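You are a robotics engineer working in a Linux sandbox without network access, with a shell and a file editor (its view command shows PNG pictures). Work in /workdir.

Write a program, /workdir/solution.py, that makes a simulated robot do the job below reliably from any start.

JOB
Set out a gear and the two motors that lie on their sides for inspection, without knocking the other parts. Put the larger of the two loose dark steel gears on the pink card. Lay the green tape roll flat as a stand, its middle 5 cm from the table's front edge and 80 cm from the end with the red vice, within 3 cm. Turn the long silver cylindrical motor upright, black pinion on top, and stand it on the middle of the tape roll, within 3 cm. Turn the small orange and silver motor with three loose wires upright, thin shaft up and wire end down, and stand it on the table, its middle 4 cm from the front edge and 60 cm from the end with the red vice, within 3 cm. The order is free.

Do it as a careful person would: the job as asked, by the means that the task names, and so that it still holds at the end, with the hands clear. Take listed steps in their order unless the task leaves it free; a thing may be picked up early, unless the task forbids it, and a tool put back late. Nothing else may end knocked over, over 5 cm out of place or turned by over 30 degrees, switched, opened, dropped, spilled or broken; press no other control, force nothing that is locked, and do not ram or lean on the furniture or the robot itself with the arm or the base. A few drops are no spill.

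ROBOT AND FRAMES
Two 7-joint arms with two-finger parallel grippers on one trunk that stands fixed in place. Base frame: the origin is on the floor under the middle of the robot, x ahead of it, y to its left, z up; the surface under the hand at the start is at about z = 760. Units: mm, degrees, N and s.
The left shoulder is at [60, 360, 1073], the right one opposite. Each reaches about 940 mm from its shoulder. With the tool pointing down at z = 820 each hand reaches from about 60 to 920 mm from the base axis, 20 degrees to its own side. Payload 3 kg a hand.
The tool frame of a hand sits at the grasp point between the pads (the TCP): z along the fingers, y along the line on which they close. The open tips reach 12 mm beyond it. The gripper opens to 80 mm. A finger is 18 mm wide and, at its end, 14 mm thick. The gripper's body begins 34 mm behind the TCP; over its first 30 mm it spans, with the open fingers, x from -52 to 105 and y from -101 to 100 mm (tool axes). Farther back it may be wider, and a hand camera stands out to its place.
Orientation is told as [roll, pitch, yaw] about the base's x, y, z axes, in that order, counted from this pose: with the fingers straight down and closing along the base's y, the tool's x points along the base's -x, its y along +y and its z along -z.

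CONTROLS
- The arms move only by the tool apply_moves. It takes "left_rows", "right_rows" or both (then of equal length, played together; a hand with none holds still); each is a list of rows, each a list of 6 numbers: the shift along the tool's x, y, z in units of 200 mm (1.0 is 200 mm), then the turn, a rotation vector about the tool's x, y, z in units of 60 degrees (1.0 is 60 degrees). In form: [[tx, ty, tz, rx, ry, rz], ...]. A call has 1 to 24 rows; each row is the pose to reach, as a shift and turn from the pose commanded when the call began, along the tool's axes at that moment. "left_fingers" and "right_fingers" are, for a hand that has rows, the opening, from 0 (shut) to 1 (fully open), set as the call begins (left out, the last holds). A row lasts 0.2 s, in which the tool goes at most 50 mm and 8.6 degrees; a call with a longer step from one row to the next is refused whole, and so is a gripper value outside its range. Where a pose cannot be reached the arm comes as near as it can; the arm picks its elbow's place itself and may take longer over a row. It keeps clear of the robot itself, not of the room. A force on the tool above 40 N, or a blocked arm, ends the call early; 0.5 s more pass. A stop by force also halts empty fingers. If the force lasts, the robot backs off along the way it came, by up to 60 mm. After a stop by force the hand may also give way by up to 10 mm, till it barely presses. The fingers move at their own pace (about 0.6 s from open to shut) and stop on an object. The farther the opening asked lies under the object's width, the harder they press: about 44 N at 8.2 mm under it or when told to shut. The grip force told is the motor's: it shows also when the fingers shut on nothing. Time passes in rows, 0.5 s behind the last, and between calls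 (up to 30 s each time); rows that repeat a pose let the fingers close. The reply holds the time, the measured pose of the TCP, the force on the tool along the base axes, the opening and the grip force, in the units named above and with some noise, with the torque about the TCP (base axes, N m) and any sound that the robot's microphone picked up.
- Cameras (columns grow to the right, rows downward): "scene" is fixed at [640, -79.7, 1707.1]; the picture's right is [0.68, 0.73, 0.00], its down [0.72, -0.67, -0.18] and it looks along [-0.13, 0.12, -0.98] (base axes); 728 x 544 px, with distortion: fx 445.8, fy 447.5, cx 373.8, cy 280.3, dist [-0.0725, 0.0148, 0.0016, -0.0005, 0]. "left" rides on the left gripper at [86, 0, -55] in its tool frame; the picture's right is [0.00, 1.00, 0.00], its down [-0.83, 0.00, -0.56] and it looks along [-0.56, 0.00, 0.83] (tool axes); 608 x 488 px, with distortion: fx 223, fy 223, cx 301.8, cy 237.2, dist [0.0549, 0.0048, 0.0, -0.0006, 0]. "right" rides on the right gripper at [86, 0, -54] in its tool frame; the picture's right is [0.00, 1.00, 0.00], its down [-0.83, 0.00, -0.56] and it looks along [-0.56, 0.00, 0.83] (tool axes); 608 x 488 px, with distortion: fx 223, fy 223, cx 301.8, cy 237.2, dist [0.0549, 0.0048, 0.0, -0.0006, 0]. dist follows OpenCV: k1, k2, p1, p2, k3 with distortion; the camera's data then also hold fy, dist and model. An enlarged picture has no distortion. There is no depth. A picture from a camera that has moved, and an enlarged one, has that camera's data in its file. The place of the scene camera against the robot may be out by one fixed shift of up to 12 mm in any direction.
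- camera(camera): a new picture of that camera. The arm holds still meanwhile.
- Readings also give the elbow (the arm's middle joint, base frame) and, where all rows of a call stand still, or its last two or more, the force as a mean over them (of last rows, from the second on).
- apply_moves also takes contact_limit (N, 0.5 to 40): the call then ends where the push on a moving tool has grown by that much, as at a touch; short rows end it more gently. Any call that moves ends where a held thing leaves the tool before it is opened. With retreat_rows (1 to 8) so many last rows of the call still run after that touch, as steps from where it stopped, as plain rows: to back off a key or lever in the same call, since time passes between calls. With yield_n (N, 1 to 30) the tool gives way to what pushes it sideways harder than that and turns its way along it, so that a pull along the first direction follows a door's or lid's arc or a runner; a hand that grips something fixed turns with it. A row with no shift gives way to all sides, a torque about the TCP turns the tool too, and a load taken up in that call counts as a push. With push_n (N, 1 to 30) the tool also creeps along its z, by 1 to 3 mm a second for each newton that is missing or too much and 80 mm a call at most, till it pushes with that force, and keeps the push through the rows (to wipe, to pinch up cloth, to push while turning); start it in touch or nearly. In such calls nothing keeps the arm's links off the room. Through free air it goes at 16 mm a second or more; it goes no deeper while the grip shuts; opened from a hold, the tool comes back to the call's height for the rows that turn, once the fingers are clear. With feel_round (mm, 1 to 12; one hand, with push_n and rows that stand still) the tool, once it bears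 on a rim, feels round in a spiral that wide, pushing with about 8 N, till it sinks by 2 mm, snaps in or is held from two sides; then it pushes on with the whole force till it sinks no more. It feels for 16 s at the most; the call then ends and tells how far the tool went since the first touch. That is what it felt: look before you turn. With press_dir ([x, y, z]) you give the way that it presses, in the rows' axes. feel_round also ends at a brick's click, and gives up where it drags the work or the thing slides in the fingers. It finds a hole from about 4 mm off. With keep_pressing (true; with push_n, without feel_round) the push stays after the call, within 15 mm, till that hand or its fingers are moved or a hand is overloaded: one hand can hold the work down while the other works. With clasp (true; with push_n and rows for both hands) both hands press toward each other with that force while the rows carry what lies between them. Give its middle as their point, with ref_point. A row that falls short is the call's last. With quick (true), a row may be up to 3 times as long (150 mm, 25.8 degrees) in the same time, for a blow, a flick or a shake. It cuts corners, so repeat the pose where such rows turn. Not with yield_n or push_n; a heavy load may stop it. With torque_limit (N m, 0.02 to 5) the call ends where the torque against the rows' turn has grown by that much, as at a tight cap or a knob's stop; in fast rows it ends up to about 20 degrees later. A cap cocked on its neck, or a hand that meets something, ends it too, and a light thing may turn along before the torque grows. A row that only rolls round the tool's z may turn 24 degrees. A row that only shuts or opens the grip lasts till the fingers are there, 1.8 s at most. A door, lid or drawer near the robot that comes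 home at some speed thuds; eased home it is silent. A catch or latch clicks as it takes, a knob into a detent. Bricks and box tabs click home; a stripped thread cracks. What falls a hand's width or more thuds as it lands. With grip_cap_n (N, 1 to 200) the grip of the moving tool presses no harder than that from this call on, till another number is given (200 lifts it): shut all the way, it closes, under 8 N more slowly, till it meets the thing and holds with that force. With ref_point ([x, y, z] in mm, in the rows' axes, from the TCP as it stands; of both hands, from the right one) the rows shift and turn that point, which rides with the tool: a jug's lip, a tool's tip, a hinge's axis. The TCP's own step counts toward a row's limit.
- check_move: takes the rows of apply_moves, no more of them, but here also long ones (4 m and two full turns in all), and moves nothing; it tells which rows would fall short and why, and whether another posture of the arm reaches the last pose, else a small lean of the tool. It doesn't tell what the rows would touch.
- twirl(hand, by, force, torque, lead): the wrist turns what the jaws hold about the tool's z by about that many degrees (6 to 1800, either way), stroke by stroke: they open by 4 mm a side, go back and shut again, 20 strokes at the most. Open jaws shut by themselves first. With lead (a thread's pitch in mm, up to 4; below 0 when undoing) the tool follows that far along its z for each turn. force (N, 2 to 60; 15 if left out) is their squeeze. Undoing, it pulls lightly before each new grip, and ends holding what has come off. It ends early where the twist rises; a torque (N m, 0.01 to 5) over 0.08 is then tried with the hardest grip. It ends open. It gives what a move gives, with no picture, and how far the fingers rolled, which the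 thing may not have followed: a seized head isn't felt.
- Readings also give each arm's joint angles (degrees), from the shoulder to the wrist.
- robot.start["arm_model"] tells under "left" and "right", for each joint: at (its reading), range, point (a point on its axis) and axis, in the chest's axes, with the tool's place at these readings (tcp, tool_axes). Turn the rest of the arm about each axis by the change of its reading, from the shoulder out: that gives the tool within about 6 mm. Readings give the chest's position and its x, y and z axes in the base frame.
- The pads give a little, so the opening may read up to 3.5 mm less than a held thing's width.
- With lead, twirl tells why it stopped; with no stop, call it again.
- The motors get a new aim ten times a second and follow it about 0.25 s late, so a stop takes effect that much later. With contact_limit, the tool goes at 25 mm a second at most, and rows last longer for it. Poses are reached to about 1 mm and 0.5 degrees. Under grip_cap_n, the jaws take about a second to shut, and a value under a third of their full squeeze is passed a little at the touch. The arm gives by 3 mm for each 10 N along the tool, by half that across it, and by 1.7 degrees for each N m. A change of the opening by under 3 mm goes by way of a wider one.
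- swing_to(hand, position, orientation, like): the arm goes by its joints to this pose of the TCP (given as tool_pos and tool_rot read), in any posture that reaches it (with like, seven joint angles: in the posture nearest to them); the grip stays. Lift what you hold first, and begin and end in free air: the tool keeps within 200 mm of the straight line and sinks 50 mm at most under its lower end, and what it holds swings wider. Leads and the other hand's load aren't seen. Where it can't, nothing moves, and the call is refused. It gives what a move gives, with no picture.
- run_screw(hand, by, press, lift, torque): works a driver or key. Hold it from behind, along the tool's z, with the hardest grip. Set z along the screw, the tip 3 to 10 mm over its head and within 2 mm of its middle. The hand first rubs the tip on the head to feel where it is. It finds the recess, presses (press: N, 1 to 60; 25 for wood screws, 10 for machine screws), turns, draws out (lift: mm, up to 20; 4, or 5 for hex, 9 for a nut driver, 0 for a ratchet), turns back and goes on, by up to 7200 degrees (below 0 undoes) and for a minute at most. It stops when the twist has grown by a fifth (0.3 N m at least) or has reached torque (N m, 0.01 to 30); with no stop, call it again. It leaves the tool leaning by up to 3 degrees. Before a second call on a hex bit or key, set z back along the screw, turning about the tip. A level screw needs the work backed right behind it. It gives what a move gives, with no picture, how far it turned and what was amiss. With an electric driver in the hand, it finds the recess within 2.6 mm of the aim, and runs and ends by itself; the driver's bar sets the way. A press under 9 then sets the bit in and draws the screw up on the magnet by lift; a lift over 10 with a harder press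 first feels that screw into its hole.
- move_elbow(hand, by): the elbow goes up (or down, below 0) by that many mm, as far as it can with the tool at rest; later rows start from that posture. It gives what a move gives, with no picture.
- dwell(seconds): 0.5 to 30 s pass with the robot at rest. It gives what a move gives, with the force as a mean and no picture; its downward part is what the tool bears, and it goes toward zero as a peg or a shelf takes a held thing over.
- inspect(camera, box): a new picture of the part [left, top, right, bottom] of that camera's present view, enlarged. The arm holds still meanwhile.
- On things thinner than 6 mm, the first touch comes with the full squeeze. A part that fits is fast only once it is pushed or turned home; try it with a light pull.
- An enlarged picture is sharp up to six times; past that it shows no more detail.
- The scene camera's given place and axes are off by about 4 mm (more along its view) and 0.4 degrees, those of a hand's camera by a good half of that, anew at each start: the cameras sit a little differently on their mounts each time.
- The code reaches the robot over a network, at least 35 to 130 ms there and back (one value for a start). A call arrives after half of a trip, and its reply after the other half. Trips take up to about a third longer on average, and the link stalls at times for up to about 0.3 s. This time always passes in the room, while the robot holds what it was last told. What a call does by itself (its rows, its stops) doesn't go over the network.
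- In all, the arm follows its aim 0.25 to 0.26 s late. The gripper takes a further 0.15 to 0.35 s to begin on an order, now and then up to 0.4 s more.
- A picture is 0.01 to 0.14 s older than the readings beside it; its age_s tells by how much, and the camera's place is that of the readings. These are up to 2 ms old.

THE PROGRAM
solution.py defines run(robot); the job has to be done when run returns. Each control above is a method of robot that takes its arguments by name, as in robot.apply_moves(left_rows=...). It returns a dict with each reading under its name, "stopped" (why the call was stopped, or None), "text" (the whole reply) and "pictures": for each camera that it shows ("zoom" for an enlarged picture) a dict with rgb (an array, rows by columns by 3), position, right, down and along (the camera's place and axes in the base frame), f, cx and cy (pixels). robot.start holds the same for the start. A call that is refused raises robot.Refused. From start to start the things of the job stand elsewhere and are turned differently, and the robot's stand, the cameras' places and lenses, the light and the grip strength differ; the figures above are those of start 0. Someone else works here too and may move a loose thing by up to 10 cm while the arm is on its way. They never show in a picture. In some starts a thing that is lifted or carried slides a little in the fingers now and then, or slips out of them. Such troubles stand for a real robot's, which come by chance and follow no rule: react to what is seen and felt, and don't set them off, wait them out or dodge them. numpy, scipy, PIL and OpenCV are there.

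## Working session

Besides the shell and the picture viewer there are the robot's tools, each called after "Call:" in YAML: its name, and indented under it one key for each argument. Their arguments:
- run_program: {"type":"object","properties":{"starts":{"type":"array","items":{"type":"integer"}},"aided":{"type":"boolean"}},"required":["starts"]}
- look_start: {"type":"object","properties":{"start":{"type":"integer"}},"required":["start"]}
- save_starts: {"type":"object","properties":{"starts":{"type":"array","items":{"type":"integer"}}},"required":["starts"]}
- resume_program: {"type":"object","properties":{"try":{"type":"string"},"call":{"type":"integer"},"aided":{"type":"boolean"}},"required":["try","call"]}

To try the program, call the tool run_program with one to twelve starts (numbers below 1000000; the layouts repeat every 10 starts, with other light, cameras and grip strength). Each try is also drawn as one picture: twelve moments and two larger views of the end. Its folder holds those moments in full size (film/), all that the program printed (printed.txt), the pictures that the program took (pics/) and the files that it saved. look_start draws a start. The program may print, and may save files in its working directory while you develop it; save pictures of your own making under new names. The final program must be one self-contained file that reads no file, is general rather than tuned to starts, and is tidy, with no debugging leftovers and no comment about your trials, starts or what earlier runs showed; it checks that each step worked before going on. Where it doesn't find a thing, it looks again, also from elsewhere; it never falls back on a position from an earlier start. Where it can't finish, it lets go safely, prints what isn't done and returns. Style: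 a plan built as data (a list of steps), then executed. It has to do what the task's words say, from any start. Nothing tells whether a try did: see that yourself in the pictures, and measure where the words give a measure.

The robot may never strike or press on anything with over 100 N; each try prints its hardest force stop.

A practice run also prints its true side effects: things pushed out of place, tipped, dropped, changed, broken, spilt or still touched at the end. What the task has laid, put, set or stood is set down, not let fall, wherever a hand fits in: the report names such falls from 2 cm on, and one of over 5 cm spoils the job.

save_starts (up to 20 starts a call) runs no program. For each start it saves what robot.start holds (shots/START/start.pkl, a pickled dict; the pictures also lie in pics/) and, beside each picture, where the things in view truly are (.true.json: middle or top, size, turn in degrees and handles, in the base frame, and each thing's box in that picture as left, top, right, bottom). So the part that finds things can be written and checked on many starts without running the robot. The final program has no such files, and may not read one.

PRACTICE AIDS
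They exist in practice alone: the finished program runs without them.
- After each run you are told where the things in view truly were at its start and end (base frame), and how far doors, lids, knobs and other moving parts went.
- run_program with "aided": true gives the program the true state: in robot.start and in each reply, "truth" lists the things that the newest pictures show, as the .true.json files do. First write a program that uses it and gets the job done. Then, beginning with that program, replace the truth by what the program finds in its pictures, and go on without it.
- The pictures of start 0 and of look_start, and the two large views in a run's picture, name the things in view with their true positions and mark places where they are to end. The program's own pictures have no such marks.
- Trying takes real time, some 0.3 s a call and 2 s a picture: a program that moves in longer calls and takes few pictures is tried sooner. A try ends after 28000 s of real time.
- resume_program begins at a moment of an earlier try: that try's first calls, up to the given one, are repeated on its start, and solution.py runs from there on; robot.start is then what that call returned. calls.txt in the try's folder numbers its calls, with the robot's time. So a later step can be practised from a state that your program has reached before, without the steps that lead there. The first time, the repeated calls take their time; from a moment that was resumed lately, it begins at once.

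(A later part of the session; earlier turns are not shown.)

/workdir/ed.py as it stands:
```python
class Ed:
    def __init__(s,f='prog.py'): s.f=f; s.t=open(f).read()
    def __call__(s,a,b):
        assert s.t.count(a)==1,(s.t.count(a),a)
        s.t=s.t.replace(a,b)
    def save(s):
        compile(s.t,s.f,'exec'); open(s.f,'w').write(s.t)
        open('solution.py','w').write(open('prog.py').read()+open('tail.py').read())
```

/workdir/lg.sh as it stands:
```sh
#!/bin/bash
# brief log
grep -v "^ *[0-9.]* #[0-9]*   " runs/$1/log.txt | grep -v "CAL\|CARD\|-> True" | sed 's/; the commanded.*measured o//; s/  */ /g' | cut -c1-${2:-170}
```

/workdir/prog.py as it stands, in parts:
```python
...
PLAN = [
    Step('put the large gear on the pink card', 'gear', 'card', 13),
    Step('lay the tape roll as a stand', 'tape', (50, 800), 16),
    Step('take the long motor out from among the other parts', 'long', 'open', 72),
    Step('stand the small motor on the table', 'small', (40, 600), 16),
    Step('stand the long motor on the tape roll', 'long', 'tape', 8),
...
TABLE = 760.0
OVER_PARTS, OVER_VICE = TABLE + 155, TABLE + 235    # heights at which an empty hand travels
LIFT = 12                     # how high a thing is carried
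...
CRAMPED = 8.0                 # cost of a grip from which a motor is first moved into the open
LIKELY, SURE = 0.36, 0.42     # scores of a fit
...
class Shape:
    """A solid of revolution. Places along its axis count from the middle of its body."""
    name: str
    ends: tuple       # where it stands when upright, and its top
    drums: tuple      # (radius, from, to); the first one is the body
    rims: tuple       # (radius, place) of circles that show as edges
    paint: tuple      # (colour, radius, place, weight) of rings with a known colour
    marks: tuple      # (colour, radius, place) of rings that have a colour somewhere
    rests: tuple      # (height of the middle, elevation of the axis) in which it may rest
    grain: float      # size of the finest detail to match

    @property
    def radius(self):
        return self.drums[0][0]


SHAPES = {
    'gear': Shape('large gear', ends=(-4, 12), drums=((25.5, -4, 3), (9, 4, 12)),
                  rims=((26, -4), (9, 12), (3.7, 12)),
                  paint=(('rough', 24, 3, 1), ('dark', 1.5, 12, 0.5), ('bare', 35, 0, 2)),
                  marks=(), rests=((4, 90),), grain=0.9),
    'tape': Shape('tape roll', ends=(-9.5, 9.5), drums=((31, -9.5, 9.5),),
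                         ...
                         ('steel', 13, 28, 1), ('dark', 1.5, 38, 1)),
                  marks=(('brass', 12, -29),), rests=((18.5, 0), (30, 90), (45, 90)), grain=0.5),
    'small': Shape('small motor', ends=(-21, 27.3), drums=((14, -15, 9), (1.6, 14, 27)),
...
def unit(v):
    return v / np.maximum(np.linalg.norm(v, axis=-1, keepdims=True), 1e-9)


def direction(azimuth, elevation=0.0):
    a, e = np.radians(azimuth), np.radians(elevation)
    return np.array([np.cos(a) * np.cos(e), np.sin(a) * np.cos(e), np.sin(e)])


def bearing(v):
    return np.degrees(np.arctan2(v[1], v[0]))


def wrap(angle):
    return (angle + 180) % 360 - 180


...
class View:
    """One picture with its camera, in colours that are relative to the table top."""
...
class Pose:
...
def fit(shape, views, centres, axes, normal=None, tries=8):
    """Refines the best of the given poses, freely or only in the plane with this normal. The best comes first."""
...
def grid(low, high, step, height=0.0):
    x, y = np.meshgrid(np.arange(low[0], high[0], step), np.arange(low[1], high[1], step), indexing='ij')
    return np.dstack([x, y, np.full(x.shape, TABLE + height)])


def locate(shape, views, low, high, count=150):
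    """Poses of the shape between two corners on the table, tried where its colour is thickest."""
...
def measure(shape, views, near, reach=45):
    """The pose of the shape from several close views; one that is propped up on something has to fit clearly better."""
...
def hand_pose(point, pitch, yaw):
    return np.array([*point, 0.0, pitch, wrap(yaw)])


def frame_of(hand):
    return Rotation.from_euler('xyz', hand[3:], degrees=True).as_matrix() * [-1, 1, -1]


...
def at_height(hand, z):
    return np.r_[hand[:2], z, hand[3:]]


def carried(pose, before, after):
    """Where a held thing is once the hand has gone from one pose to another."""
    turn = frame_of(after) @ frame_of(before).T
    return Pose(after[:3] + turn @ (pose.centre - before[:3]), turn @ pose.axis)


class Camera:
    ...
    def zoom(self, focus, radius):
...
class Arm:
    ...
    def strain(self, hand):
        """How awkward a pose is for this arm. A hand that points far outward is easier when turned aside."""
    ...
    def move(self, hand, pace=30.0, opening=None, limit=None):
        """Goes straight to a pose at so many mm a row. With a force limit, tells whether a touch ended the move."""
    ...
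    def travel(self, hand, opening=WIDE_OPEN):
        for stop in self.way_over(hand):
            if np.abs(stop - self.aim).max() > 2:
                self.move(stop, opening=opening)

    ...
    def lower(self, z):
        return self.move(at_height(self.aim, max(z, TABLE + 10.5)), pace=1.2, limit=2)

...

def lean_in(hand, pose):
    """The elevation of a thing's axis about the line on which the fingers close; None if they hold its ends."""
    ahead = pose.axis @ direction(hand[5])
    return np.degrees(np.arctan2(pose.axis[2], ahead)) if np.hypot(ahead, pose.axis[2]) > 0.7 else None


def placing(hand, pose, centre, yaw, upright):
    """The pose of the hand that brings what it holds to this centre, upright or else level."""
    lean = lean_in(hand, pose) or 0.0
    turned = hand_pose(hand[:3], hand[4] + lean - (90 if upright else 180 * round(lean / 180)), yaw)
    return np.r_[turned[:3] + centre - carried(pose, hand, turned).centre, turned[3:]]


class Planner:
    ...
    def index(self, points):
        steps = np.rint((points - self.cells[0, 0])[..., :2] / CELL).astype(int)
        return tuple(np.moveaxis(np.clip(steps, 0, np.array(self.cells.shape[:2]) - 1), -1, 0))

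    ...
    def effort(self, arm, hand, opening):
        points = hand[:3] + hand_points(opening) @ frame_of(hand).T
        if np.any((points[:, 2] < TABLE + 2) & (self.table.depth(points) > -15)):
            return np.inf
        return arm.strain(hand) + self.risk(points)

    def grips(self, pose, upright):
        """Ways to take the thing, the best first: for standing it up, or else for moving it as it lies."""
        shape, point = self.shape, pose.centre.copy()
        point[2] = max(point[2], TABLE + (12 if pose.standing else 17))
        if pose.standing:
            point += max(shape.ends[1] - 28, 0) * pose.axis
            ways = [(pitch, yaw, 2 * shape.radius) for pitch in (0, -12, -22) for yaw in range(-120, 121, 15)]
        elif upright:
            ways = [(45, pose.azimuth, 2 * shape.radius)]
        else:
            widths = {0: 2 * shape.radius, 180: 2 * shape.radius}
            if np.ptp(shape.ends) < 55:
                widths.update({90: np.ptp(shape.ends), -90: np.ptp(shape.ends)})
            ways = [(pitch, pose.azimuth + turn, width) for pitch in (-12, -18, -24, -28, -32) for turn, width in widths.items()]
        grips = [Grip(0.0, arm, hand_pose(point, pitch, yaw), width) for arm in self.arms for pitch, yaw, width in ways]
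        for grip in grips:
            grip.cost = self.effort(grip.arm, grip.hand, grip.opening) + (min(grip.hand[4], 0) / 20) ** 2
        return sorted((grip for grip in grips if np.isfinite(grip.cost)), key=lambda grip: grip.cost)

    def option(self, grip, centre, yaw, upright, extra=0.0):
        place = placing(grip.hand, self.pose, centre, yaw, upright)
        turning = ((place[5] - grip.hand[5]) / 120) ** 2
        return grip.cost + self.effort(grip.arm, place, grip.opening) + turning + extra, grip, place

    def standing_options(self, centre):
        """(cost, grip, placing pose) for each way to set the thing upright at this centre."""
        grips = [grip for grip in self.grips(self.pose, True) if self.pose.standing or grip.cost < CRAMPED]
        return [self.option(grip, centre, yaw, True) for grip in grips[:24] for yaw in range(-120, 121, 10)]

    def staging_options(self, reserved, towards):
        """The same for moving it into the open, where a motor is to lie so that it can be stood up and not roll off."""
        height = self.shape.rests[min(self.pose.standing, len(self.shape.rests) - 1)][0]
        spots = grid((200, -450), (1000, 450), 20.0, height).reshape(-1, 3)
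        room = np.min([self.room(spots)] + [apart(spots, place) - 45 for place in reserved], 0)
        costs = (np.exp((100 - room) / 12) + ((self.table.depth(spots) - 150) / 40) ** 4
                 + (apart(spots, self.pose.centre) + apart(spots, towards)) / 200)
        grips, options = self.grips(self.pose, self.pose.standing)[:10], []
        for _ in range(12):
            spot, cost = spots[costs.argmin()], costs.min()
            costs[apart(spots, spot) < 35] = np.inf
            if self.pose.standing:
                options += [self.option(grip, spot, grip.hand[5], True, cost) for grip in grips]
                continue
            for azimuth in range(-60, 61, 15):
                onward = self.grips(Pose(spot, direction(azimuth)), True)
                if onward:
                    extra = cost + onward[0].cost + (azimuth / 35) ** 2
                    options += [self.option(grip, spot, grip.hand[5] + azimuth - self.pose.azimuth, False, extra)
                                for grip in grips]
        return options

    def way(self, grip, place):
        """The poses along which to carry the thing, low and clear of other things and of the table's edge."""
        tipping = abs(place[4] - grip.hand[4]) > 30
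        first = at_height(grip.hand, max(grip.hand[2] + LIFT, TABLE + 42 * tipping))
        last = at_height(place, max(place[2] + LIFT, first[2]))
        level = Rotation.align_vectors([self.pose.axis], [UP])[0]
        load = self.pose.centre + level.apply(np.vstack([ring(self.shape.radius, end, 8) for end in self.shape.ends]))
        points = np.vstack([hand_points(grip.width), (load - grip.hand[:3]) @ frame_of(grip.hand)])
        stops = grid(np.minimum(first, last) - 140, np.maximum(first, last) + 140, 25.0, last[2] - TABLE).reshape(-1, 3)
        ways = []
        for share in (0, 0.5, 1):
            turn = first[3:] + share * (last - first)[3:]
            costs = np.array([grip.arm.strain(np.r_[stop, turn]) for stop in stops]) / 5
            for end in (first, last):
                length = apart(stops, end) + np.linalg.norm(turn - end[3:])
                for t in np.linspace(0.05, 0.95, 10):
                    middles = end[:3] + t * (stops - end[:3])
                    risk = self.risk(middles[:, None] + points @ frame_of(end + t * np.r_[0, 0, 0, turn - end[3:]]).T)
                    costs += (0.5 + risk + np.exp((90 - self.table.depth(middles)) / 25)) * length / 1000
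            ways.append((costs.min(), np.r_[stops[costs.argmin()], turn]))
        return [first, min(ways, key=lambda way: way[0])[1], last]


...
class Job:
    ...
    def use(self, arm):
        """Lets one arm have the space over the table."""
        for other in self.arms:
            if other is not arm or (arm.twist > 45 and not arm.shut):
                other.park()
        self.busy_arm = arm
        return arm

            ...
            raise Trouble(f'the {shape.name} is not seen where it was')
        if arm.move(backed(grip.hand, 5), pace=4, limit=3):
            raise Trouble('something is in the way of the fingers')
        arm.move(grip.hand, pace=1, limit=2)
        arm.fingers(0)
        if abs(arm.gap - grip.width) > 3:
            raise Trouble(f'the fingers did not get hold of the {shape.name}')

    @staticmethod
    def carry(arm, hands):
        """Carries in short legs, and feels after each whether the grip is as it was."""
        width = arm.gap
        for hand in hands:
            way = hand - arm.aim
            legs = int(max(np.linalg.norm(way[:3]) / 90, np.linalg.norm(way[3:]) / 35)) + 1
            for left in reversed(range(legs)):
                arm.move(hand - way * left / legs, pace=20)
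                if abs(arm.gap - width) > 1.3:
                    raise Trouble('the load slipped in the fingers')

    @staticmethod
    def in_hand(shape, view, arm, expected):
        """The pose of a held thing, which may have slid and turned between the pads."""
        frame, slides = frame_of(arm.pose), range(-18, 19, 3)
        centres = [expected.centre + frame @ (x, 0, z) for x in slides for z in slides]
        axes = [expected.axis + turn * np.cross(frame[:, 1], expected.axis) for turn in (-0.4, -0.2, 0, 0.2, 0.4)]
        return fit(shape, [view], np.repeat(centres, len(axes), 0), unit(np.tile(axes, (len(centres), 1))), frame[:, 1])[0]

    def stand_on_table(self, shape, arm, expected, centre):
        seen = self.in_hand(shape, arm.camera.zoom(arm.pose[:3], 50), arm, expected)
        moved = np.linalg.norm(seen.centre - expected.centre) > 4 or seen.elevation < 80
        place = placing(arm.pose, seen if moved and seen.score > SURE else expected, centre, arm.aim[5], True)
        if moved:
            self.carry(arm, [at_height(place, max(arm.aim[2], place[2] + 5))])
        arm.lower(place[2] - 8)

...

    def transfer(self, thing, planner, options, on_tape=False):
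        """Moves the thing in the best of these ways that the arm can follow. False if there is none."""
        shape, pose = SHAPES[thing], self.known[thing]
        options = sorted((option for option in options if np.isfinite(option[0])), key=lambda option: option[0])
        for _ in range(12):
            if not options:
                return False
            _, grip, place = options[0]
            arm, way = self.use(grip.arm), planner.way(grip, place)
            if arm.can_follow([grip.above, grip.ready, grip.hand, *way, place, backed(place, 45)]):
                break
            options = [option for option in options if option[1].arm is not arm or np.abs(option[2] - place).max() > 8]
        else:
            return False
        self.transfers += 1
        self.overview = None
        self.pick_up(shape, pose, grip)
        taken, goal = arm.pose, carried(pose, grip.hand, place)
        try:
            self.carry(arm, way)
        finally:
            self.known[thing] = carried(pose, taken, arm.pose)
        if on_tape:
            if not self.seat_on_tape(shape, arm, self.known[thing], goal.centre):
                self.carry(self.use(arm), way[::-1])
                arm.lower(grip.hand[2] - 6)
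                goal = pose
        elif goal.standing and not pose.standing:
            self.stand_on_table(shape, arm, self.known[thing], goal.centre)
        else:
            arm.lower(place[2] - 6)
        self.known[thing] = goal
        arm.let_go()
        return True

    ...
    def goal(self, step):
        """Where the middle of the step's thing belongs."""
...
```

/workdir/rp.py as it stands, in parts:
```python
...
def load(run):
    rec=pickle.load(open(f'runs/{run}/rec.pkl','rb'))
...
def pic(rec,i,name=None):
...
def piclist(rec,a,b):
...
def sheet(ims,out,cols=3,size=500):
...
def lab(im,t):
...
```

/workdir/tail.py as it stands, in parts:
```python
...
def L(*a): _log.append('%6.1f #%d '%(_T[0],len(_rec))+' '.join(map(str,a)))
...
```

View /workdir/v/s.png

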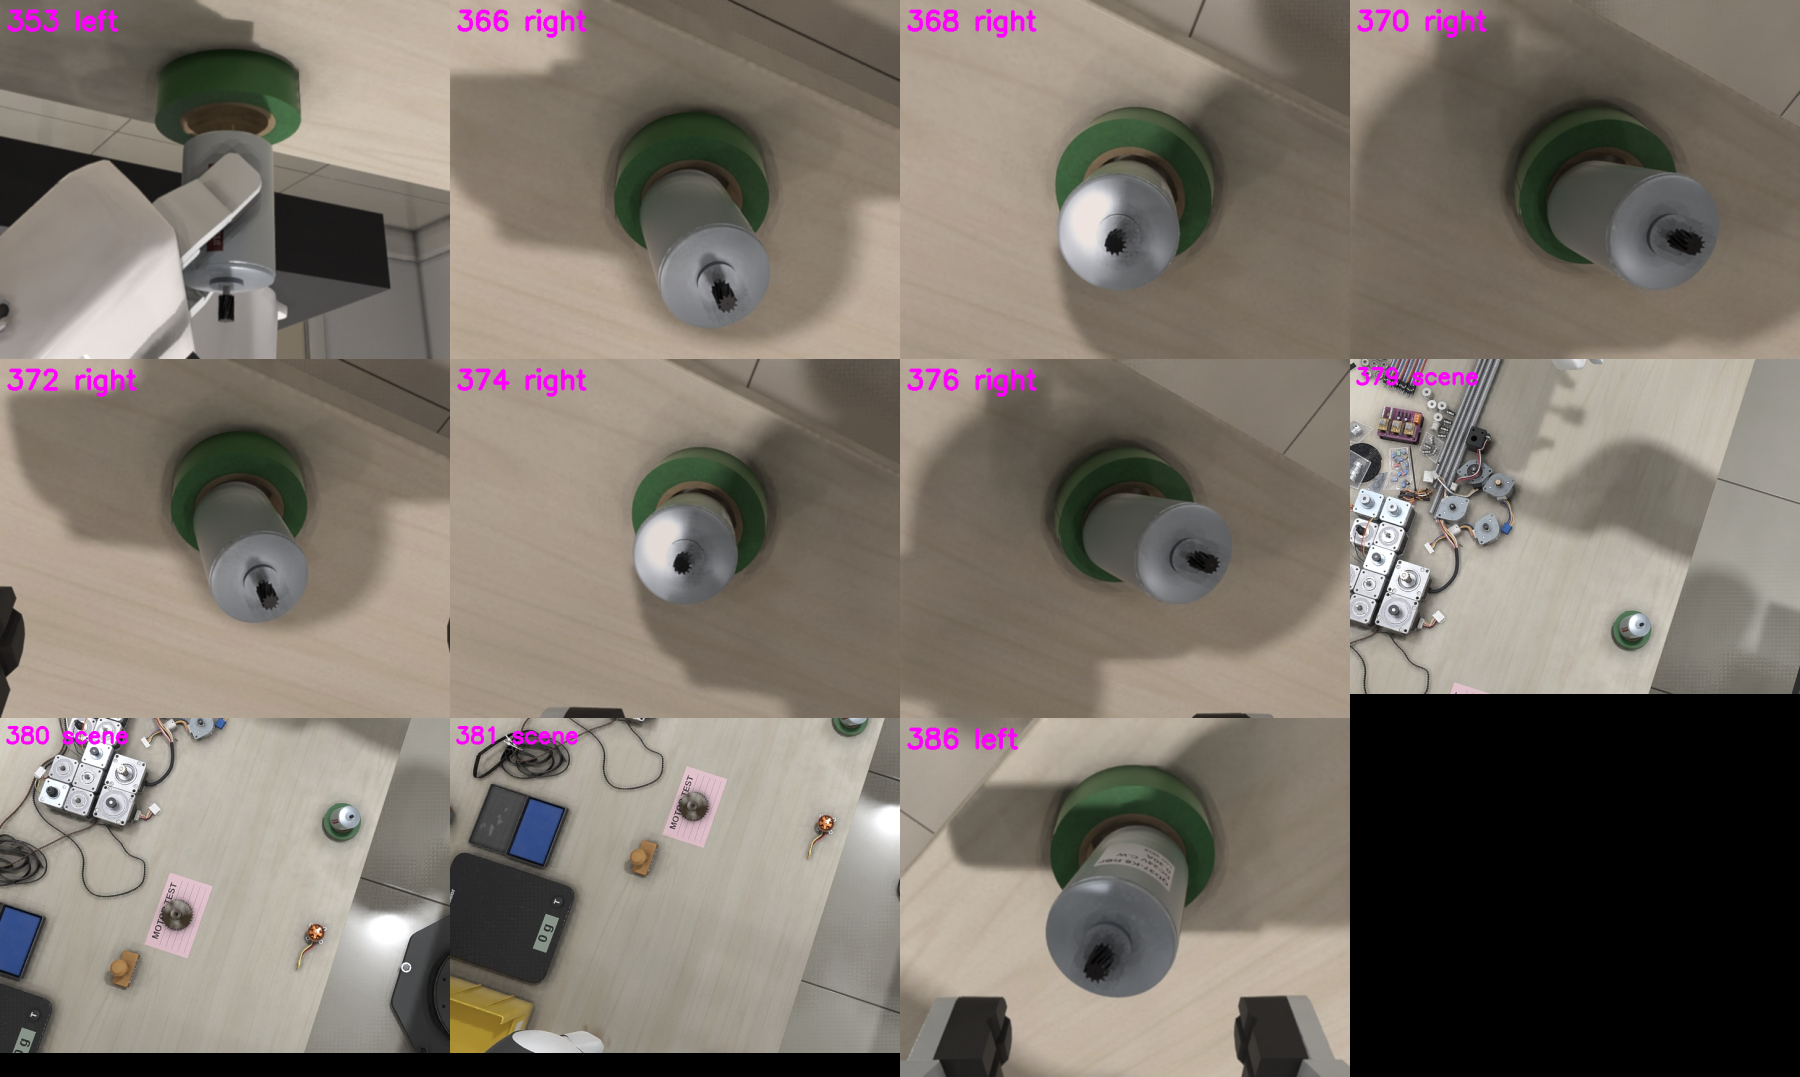

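```bash
cd /workdir; cp prog.py prog012.py; export OMP_NUM_THREADS=1 OPENBLAS_NUM_THREADS=1; (for r in 012_start37 012_start46 012_start38 012_start35 012_start39 012_start43; do echo $r; done | xargs -P 2 -I{} sh -c "python replay.py prog012 {} | tail -1" > /tmp/rp.txt 2>&1 &) ; python - <<'E'
from rp import *
rec=load('012_start37')
ids=piclist(rec,509,515)+piclist(rec,1410,1416)+piclist(rec,1440,1447)[:3]+piclist(rec,1460,1466)
sheet([lab(pic(rec,i)['rgb'],'%d %s'%(i,rec[i][1]['camera'])) for i in ids],'v/s.png',3,480)
E
./lg.sh 012_start46 175 | awk '$1>200' | grep -v "MEASURE tape" | head -60
```

```text
 202.8 #174 MEASURE small motor [751. 55.6 774.5] az 90 el 0 s 0.58 from [754.8 50.3 786.3]
 209.7 #179 WAY left cost 4.9 w 48 grip [751. 56. 777. 0. -12. 0.] via [575. -9. 789. 0. -12. 0.] place [540. 270. 777. 0. -12. -75.] room 42
 218.2 #184 PRE [751.3 55.5 774.5] az 92 el 0 s 0.61 [ 0.3 -0.1 0. ]
 238.0 #196 LOWER True to 771.0 at [539.7 271.5 777.1 -0.1 -11.9 -74.9] gap 47.9
 241.1 #198 STEP small (40, 600) -> False
 257.3 #208 MEASURE small motor [537.3 270.1 774.5] az 19 el 0 s 0.52 from [540. 270. 774.5]
 262.8 #213 WAY left cost 0.3 w 28 grip [537. 270. 777. 0. 45. 19.] via [555. 163. 802. 0. -45. 40.] place [445. 128. 781. 0. -45. 40.] room 142
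 270.2 #218 PRE [537.5 272.7 774.5] az 17 el 0 s 0.56 [0.3 2.5 0. ]
 279.4 #223 TROUBLE advance the load slipped in the fingers STEP small (40, 600) -> None
 280.3 #224 LOWER True to 760.0 at [544.2 234.8 807.6 -0.1 15. 25.6] gap 2.4
 289.6 #233 MEASURE small motor [534.4 230.3 781. ] az -7 el 90 s 0.55 from [545.9 235.5 806.1]
 295.7 #238 WAY left cost 0.0 w 28 grip [534. 230. 781. 0. 0. -15.] via [532. 165. 793. 0. 0. -30.] place [447. 130. 781. 0. 0. -30.] room 125
 302.8 #243 PRE [534.3 230.3 781. ] az -4 el 90 s 0.57 [-0.1 -0.1 0. ]
 316.6 #251 LOWER True to 775.0 at [445.1 129.8 780.8 0.1 0.1 -29.7] gap 27.2
 319.9 #253 STEP small (40, 600) -> False
 324.8 #260 MEASURE small motor [444.7 129.1 781. ] az -5 el 90 s 0.57 from [447.1 130. 781. ]
 346.4 #276 MEASURE long motor [ 564.1 -229.8 778.5] az -0 el 0 s 0.55 from [ 564.3 -229.7 778.5]
 352.3 #282 WAY right cost 0.1 w 37 grip [ 564. -230. 778. 0. 45. -0.] via [ 490. -120. 817. 0. -45. -30.] place [455. -70. 805. 0. -45. -30.] room 150
 359.6 #287 PRE [ 564.2 -229.3 778.5] az 1 el 0 s 0.72 [0.1 0.5 0. ]
 371.0 #293 TROUBLE move stopped in row 6 (right hand): the held thing left the tool; the commanded pose is now the measured move right [ 512.1 -155.5 811.9 -0.2 -14.7 -19.6] 
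 371.0 #293 TROUBLE advance stopped in row 6 (right hand): the held thing left the tool; the commanded pose is now the measured STEP long tape -> None
 387.1 #308 MEASURE long motor [ 552.9 -181.3 778.5] az -11 el 0 s 0.57 from [ 513.2 -157.4 812.9]
 401.9 #318 MEASURE long motor [ 553.2 -181.3 778.5] az -11 el 0 s 0.57 from [ 552.9 -181.3 778.5]
 407.2 #323 WAY right cost 0.2 w 37 grip [ 553. -181. 778. 0. 45. -11.] via [ 491. -121. 817. 0. -45. -30.] place [456. -70. 805. 0. -45. -30.] room 113
 414.9 #328 PRE [ 553. -181.5 778.5] az -11 el 0 s 0.61 [-0.2 -0.2 0. ]
 422.2 #332 TROUBLE advance the load slipped in the fingers STEP long tape -> None
 423.1 #333 LOWER True to 760.0 at [ 552.6 -182. 802.8 -0.1 44.9 -10.7] gap 29.0
 439.0 #348 MEASURE long motor [ 551.9 -182. 778.5] az -12 el 0 s 0.56 from [ 552.5 -181.3 803.5]
 444.1 #353 WAY right cost 0.2 w 37 grip [ 552. -182. 778. 0. 45. -12.] via [ 491. -122. 817. 0. -45. -30.] place [456. -70. 805. 0. -45. -30.] room 114
 452.6 #358 PRE [ 552. -182.2 778.5] az -11 el 0 s 0.60 [ 0.1 -0.1 0. ]
 461.8 #363 TROUBLE advance the load slipped in the fingers STEP long tape -> None
 478.3 #378 MEASURE long motor [ 545.9 -155.4 778.5] az -18 el 0 s 0.52 from [ 532. -161.6 808.2]
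 483.6 #383 WAY right cost 0.4 w 37 grip [ 546. -155. 778. 0. 45. -18.] via [ 491. -120. 817. 0. -45. -30.] place [456. -70. 805. 0. -45. -30.] room 91
 491.2 #388 PRE [ 546.1 -155.4 778.5] az -17 el 0 s 0.67 [0.2 0. 0. ]
 511.9 #399 INHAND [453.3 -69.4 816.8] az 173 el 89 s 0.53 expected [454.8 -70.2 815.8] az -156 el 90 s 0.00
 515.7 #401 LOWER True to 798.1 at [457. -71.7 805.9 -0.2 -44.7 -29.7] gap 36.9
 518.8 #403 STEP long tape -> False
 547.5 #421 MEASURE long motor [456.5 -70.7 805. ] az -7 el 90 s 0.63 from [456.2 -70.3 804.6]
 560.1 #430 MEASURE large gear [668.4 168.9 764. ] az -1 el 90 s 0.61 from [668.2 168.9 764. ]
 571.7 #444 MEASURE long motor [455.4 -70.8 805. ] az 0 el 90 s 0.64 from [456.5 -70.7 805. ]
 578.5 #450 MEASURE small motor [444.6 129.1 781. ] az 9 el 90 s 0.56 from [444.7 129.1 781. ]
 588.8 #462 MEASURE long motor [455.4 -70.7 805. ] az -19 el 90 s 0.62 from [455.4 -70.8 805. ]
 596.2 #464 END cpu 59
```

View /workdir/v/s.png

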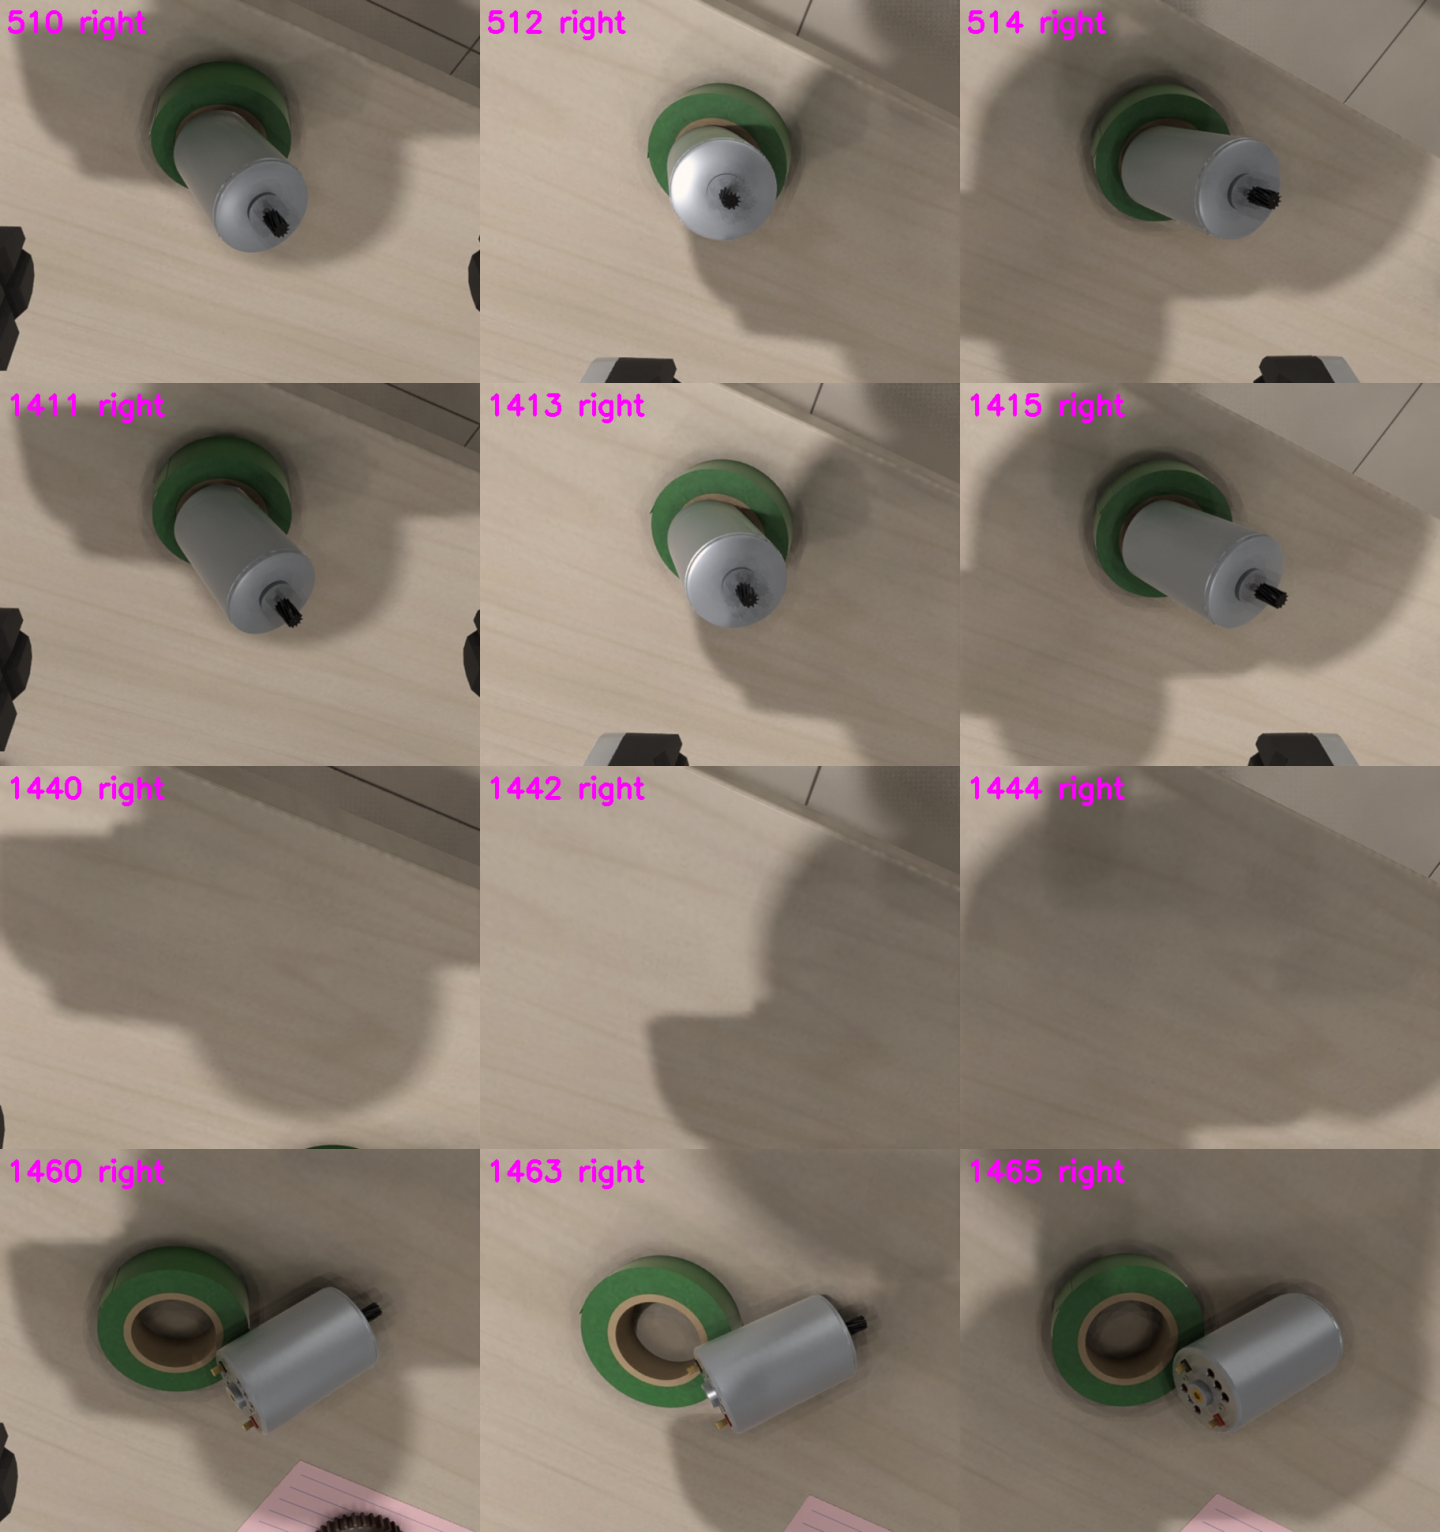

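```bash
cd /workdir; python - <<'E'
from ed import Ed
r=Ed()
# measure
r('''    """The pose of the shape from several close views; one that is propped up on something has to fit clearly better."""
    resting = locate(shape, views, near - reach, near + reach)
    centres = np.array([pose.centre + lift * UP for pose in resting for lift in (0, 5, 10) for tip in range(5)])
    axes = unit(np.array([pose.axis + tip * UP for pose in resting for lift in range(3) for tip in (-0.6, -0.3, 0, 0.3, 0.6)]))
    propped = fit(shape, views, centres, axes)[0]
    return propped if propped.score > resting[0].score + 0.05 else resting[0]
''','''    """The pose of the shape from several close views. One that leans on something has to fit clearly better."""
    resting = locate(shape, views, near - reach, near + reach)
    centres, axes = [], []
    for pose in resting:
        across, upward = Rotation.align_vectors([pose.axis], [UP])[0].apply(np.eye(3)[:2])
        for a, b, pivot, lift in product(TIPS, TIPS, (0, shape.drums[0][2]), (-3, 3, 9)):
            axes.append(unit(pose.axis + a * across + b * upward))
            centres.append(pose.centre + pivot * (pose.axis - axes[-1]) + lift * UP)
    leaning = fit(shape, views, np.array(centres), np.array(axes))[0]
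    return leaning if leaning.score > resting[0].score + 0.05 else resting[0]
''')
r('from itertools import chain','from itertools import chain, product')
r('''UP = np.array([0.0, 0.0, 1.0])
''','''TIPS = (-0.5, -0.25, 0, 0.25, 0.5)    # tangents of the leans that a fit tries out
UP = np.array([0.0, 0.0, 1.0])
''')
r.save()
E
sleep 200; cat /tmp/rp.txt
```

```text
012_start46 39 463 464
012_start38 37 465 466
012_start35 28 367 368
012_start39 25 329 330
```

```bash
cd /workdir; python - <<'E'
from ed import Ed
r=Ed()
r('''    grain: float      # size of the finest detail to match
''','''    grain: float      # size of the finest detail to match
    steady: bool = True    # whether it can stand on the bare table
''')
r("rests=((18.5, 0), (30, 90), (45, 90)), grain=0.5),","rests=((18.5, 0), (30, 90), (45, 90)), grain=0.5, steady=False),")
r('''    lean = lean_in(hand, pose) or 0.0
    turned = hand_pose(hand[:3], hand[4] + lean - (90 if upright else 180 * round(lean / 180)), yaw)
''','''    level = hand[4] + lean_in(hand[5], pose)
    turned = hand_pose(hand[:3], level - 90 if upright else wrap(2 * level) / 2, yaw)
''')
r('''def lean_in(hand, pose):
    """The elevation of a thing's axis about the line on which the fingers close; None if they hold its ends."""
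    ahead = pose.axis @ direction(hand[5])
    return np.degrees(np.arctan2(pose.axis[2], ahead)) if np.hypot(ahead, pose.axis[2]) > 0.7 else None
''','''def lean_in(yaw, pose):
    """The elevation of a thing's axis about the line on which the fingers close; 0 if they hold its ends."""
    ahead = pose.axis @ direction(yaw)
    return np.degrees(np.arctan2(pose.axis[2], ahead)) if np.hypot(ahead, pose.axis[2]) > 0.7 else 0.0
''')
r('''        """Ways to take the thing, the best first: for standing it up, or else for moving it as it lies."""
''','''        """Ways to take the thing, the best first: for setting it down upright, or else level."""
''')
r('''        if pose.standing:
            point += max(shape.ends[1] - 28, 0) * pose.axis
            ways = [(pitch, yaw, 2 * shape.radius) for pitch in (0, -12, -22) for yaw in range(-120, 121, 15)]
''','''        if pose.standing and upright:
            ways = [(pitch, yaw, 2 * shape.radius) for pitch in (0, -12, -22) for yaw in range(-120, 121, 15)]
        elif pose.standing:
            leans = {yaw: lean_in(yaw, pose) for yaw in range(-120, 121, 15)}
            ways = [((45 if lean < 98 else 150) - lean, yaw, 2 * shape.radius) for yaw, lean in leans.items()]
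''')
r('''            grip.cost = self.effort(grip.arm, grip.hand, grip.opening) + (min(grip.hand[4], 0) / 20) ** 2
''','''            askew = pose.standing * pose.axis @ frame_of(grip.hand)[:, 1]
            grip.cost = self.effort(grip.arm, grip.hand, grip.opening) + (min(grip.hand[4], 0) / 20) ** 2 + 50 * askew ** 2
''')
r('''        grips = [grip for grip in self.grips(self.pose, True) if self.pose.standing or grip.cost < CRAMPED]
''','''        grips = [grip for grip in self.grips(self.pose, True)
                 if (self.shape.steady if self.pose.standing else grip.cost < CRAMPED)]
''')
r('''        height = self.shape.rests[min(self.pose.standing, len(self.shape.rests) - 1)][0]
''','''        upright = self.pose.standing and self.shape.steady
        height = -self.shape.ends[0] if upright else self.shape.rests[0][0]
''')
r('''        grips, options = self.grips(self.pose, self.pose.standing)[:10], []
''','''        grips, options = self.grips(self.pose, upright)[:10], []
        levels = [carried(self.pose, grip.hand, placing(grip.hand, self.pose, towards, 0, False)) for grip in grips]
''')
r('''            if self.pose.standing:
                options +=''','''            if upright:
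                options +=''')
r('''                    options += [self.option(grip, spot, grip.hand[5] + azimuth - self.pose.azimuth, False, extra)
                                for grip in grips]
''','''                    options += [self.option(grip, spot, azimuth - level.azimuth, False, extra)
                                for grip, level in zip(grips, levels)]
''')
r('''        tipping = abs(place[4] - grip.hand[4]) > 30
        first = at_height(grip.hand, max(grip.hand[2] + LIFT, TABLE + 42 * tipping))
        last = at_height(place, max(place[2] + LIFT, first[2]))
''','''        tipping, leaning = abs(place[4] - grip.hand[4]) > 30, 8 < abs(self.pose.elevation) < 82
        first = at_height(grip.hand, max(grip.hand[2] + LIFT + 10 * leaning, TABLE + 42 * tipping))
        last = at_height(place, max(place[2] + LIFT, TABLE + 42 * tipping))
''')
r('''        stops = grid(np.minimum(first, last) - 140, np.maximum(first, last) + 140, 25.0, last[2] - TABLE).reshape(-1, 3)
''','''        low, high = np.minimum(first, last), np.maximum(first, last)
        stops = grid(low - 140, high + 140, 25.0, high[2] - TABLE).reshape(-1, 3)
''')
r('''    @staticmethod
    def carry(arm, hands):
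        """Carries in short legs, and feels after each whether the grip is as it was."""
        width = arm.gap
''','''    @staticmethod
    def carry(grip, hands):
        """Carries in short legs, and feels after each whether the fingers have closed farther."""
        arm, width = grip.arm, min(grip.arm.gap, grip.width)
''')
r("if abs(arm.gap - width) > 1.3:","if arm.gap < width - 1.3:")
a=r.t.index("    def stand_on_table("); b=r.t.index("    def transfer(")
r.t=r.t[:a]+'''    def stand_on_table(self, shape, grip, expected, centre):
        arm = grip.arm
        seen = self.in_hand(shape, arm.camera.zoom(arm.pose[:3], 50), arm, expected)
        moved = np.linalg.norm(seen.centre - expected.centre) > 4 or seen.elevation < 80
        place = placing(arm.pose, seen if moved and seen.score > SURE else expected, centre, arm.aim[5], True)
        if moved:
            self.carry(grip, [at_height(place, max(arm.aim[2], place[2] + 5))])
        arm.lower(place[2] - 8)

    def watching(self, arm, hand):
        """The other arm, and the pose from which it sees from the side what this hand holds."""
        watcher = self.arms[arm is self.arms[0]]
        aside = direction(hand[5] + 90 * watcher.side)
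        return watcher, hand_pose(np.r_[hand[:2] + 250 * aside[:2], OVER_PARTS], -22, bearing(-aside))

    def seat_on_tape(self, shape, grip, expected, centre):
        """Lowers a motor's terminals into the roll's hole while the other hand watches. Tells whether they went in."""
        arm, start, roll = grip.arm, grip.arm.pose, self.known['tape']
        watcher, lookout = self.watching(arm, arm.aim)
        with suppress(OutOfReach):
            watcher.travel(lookout)
        for sidestep in (0, 0, 3, -3):
            view, held = watcher.camera.zoom(centre, 75), carried(expected, start, arm.pose)
            seen, seen_roll = self.in_hand(shape, view, arm, held), self.in_hand(SHAPES['tape'], view, arm, roll)
            error = seen_roll.centre - roll.centre
            if seen_roll.score < SURE or np.linalg.norm(error) > 9:
                break
            if seen.score > LIKELY:
                held = Pose(seen.centre - error, seen.axis)
            place = placing(arm.pose, held, centre + sidestep * frame_of(start)[:, 1], arm.aim[5], True)
            self.carry(grip, [at_height(place, place[2] + 9)])
            arm.lower(place[2] - 6)
            if arm.pose[2] < place[2] + 2.5:
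                return True
            self.carry(grip, [at_height(place, place[2] + LIFT)])
        return False

'''+r.t[b:]
r("            self.carry(arm, way)\n","            self.carry(grip, way)\n")
r('''            if not self.seat_on_tape(shape, arm, self.known[thing], goal.centre):
                self.carry(self.use(arm), way[::-1])
''','''            if not self.seat_on_tape(shape, grip, self.known[thing], goal.centre):
                self.use(arm)
                self.carry(grip, way[::-1])
''')
r("self.stand_on_table(shape, arm, self","self.stand_on_table(shape, grip, self")
r('''        shape, pose = SHAPES[thing], self.known[thing]
        options = sorted(''','''        shape, pose = SHAPES[thing], self.known[thing]
        if on_tape:
            options = [(cost + Arm.strain(*self.watching(grip.arm, place)) / 3, grip, place) for cost, grip, place in options]
        options = sorted(''')
r.save()
E
cat /tmp/rp.txt
cat > t12.py <<'E'
import pickle,glob,cv2,numpy as np,sys,time
from prog import *
np.set_printoptions(precision=1,suppress=True,linewidth=200)
N={s.name:s for s in SHAPES.values()}
def mk(a):
    p=dict(a[0]); p['rgb']=cv2.imdecode(p['png'],1); return View(p,*a[1:])
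if __name__=='__main__':
  seen=0
  for k,n,va,near,res,i in pickle.load(open('runs/012_start37/cases.pkl','rb')):
    if k!='measure' or n!='long motor': continue
    if near[0]>700 and i>400:
        seen+=1
        if seen>14: continue
    t=time.time(); p=measure(N[n],[mk(a) for a in va],near); o=Pose(*res)
    print(i,'old',o.centre,'el %.0f s %.2f'%(o.elevation,o.score),'new',p.centre,'az %.0f el %.0f s %.2f'%(p.azimuth,p.elevation,p.score),'%.1fs'%(time.time()-t))
E
python t12.py
```

```text
012_start46 39 463 464
012_start38 37 465 466
012_start35 28 367 368
012_start39 25 329 330
012_start43 28 366 367Traceback (most recent call last):
  File "/workdir/t12.py", line 9, in <module>
    for k,n,va,near,res,i in pickle.load(open('runs/012_start37/cases.pkl','rb')):
                                         ~~~~^^^^^^^^^^^^^^^^^^^^^^^^^^^^^^^^^^^
FileNotFoundError: [Errno 2] No such file or directory: 'runs/012_start37/cases.pkl'
```

```bash
cd /workdir; while pgrep -f replay.py >/dev/null; do sleep 5; done; cat /tmp/rp.txt | tail -1; python t12.py
```

```text
012_start37 168 1644 1645
179 old [ 723.4 -131.2  778.5] el 0 s 0.55 new [ 723.4 -131.2  778.5] az 1 el 0 s 0.55 1.8s
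202 old [ 559.9 -290.1  777.5] el 2 s 0.59 new [ 560.1 -290.   777.2] az 0 el 2 s 0.60 1.8s
287 old [ 559.4 -289.9  778.5] el 0 s 0.55 new [ 559.5 -289.9  778.5] az 0 el 0 s 0.55 1.7s
317 old [ 546.5 -262.7  776.5] el 2 s 0.62 new [ 546.4 -262.7  776.5] az -11 el 2 s 0.62 1.7s
376 old [ 454.1 -164.1  804.3] el 73 s 0.64 new [ 452.4 -165.5  805.4] az 162 el 74 s 0.60 1.6s
409 old [ 452.4 -166.1  804.5] el 72 s 0.64 new [ 452.3 -166.2  804.5] az 166 el 72 s 0.64 1.6s
443 old [ 449.5 -166.3  801.4] el 76 s 0.51 new [ 450.  -169.5  804.7] az 157 el 70 s 0.64 1.6s
476 old [ 447.5 -166.7  802.6] el 76 s 0.53 new [ 448.2 -169.1  804.3] az 152 el 71 s 0.64 1.7s
514 old [ 447.8 -167.   796.4] el 79 s 0.40 new [ 450.7 -173.8  803.7] az 146 el 65 s 0.64 1.7s
530 old [837.3 -56.6 778.5] el 0 s 0.32 new [835.7 -64.5 784.9] az -158 el 57 s 0.39 1.7s
536 old [824.7 -69.6 784.2] el 75 s 0.36 new [835.7 -58.7 789.4] az -143 el 47 s 0.39 1.7s
542 old [836.4 -68.9 778.5] el 0 s 0.32 new [835.5 -61.8 786.5] az -151 el 53 s 0.39 1.7s
548 old [ 781.2 -340.   778.5] el 0 s 0.35 new [ 781.2 -340.   778.5] az 160 el 0 s 0.35 1.7s
554 old [ 811.5 -348.6  778.5] el 0 s 0.35 new [ 811.5 -348.6  778.5] az -76 el 0 s 0.35 1.8s
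560 old [ 731.3 -277.7  778.5] el 0 s 0.27 new [ 736.8 -283.3  761.7] az 90 el 31 s 0.35 1.7s
573 old [771.7 -96.9 778.5] el 0 s 0.21 new [761.8 -73.2 804.1] az 159 el 60 s 0.26 1.7s
579 old [822.9 439.1 778.5] el 0 s 0.25 new [824.7 411.5 783.4] az -170 el 51 s 0.31 1.7s
591 old [692.9 134.6 794.9] el -54 s 0.22 new [696.5 124.1 778.5] az -107 el 0 s 0.15 1.7s
597 old [732.9  68.6 778.5] el 0 s 0.09 new [759.9  32.7 778.5] az 90 el 0 s 0.09 1.8s
609 old [749.5 174.7 777.7] el -61 s 0.28 new [739.5 162.5 795.4] az -47 el -52 s 0.29 1.8s
615 old [777.9 286.2 790. ] el 90 s 0.21 new [779.  287.9 790. ] az 3 el 90 s 0.21 1.7s
629 old [767.6  40.  778.5] el 0 s 0.12 new [777.4  29.2 763.5] az -167 el 13 s 0.19 1.7s
635 old [ 444.4 -167.4  801.6] el 79 s 0.41 new [ 451.2 -173.4  802.9] az 144 el 65 s 0.64 1.7s
648 old [ 756.2 -111.8  790. ] el 90 s 0.20 new [ 772.8 -105.4  804.3] az -169 el 52 s 0.25 1.7s
654 old [ 449.4 -166.7  801.8] el 73 s 0.42 new [ 450.9 -173.8  803.1] az 145 el 65 s 0.64 1.7s
891 old [ 443.7 -167.7  801.5] el 80 s 0.41 new [ 450.9 -173.6  802.9] az 145 el 66 s 0.63 1.7s
1050 old [ 449.6 -166.4  796.9] el 77 s 0.41 new [ 450.9 -173.5  803.4] az 145 el 65 s 0.65 1.7s
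1070 old [ 443.1 -169.8  801.9] el 79 s 0.40 new [ 450.7 -173.7  803.7] az 146 el 65 s 0.62 1.7s
1338 old [ 447.4 -172.4  799. ] el 75 s 0.42 new [ 450.4 -173.8  804.3] az 146 el 66 s 0.63 1.7s
1377 old [ 455.3 -174.2  799.6] el 75 s 0.43 new [ 453.8 -179.3  803.9] az 125 el 67 s 0.60 1.7s
1415 old [ 454.2 -182.3  798.2] el 69 s 0.42 new [ 454.6 -184.1  803.1] az 121 el 64 s 0.60 1.8s
1465 old [558.9 -45.8 786.2] el -24 s 0.54 new [558.5 -47.2 788.5] az 138 el -26 s 0.62 1.8s
1516 old [596.4   2.9 778.5] el 0 s 0.54 new [596.5   2.9 778.5] az 153 el 0 s 0.54 1.6s
1522 old [596.9   2.8 778.5] el 0 s 0.55 new [596.9   2.8 778.5] az 153 el 0 s 0.55 1.7s
1562 old [562.5 -70.4 778.5] el 0 s 0.57 new [562.5 -70.4 778.5] az 30 el 0 s 0.57 1.7s
1603 old [ 454.5 -171.3  805. ] el 90 s 0.60 new [ 454.5 -171.2  805. ] az 4 el 90 s 0.60 1.8s
1623 old [ 454.6 -171.3  805. ] el 90 s 0.61 new [ 454.7 -171.3  805. ] az -3 el 90 s 0.61 1.8s
1641 old [ 454.6 -171.2  805. ] el 90 s 0.60 new [ 454.5 -171.2  805. ] az 4 el 90 s 0.60 1.8s
```

```bash
cd /workdir; python - <<'E'
from ed import Ed
r=Ed()
r('''    return leaning if leaning.score > resting[0].score + 0.05 else resting[0]
''','''    leaning.score -= 0.05
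    return min(leaning, resting[0], key=by_score)
''')
r.save()
E
cat > sc1.py <<'E'

# ==== SCENARIO: first seat is let go off centre
_seat=Job.seat_on_tape; _n=[0]
def _bad(self,shape,grip,expected,centre):
    _n[0]+=1
    if _n[0]>1: return _seat(self,shape,grip,expected,centre)
    ang=int(self.robot.start['pictures']['scene']['rgb'].sum())%8*45
    L('SCENARIO off centre',ang)
    arm=grip.arm
    arm.move(arm.aim+np.r_[6.5*direction(ang),0,0,0]); arm.lower(centre[2]-6)
    return True
Job.seat_on_tape=_bad
PLAN[:]=[PLAN[1],PLAN[2],PLAN[4]]
E
cat prog.py tail.py sc1.py > solution.py
```

```text
(no output)
```

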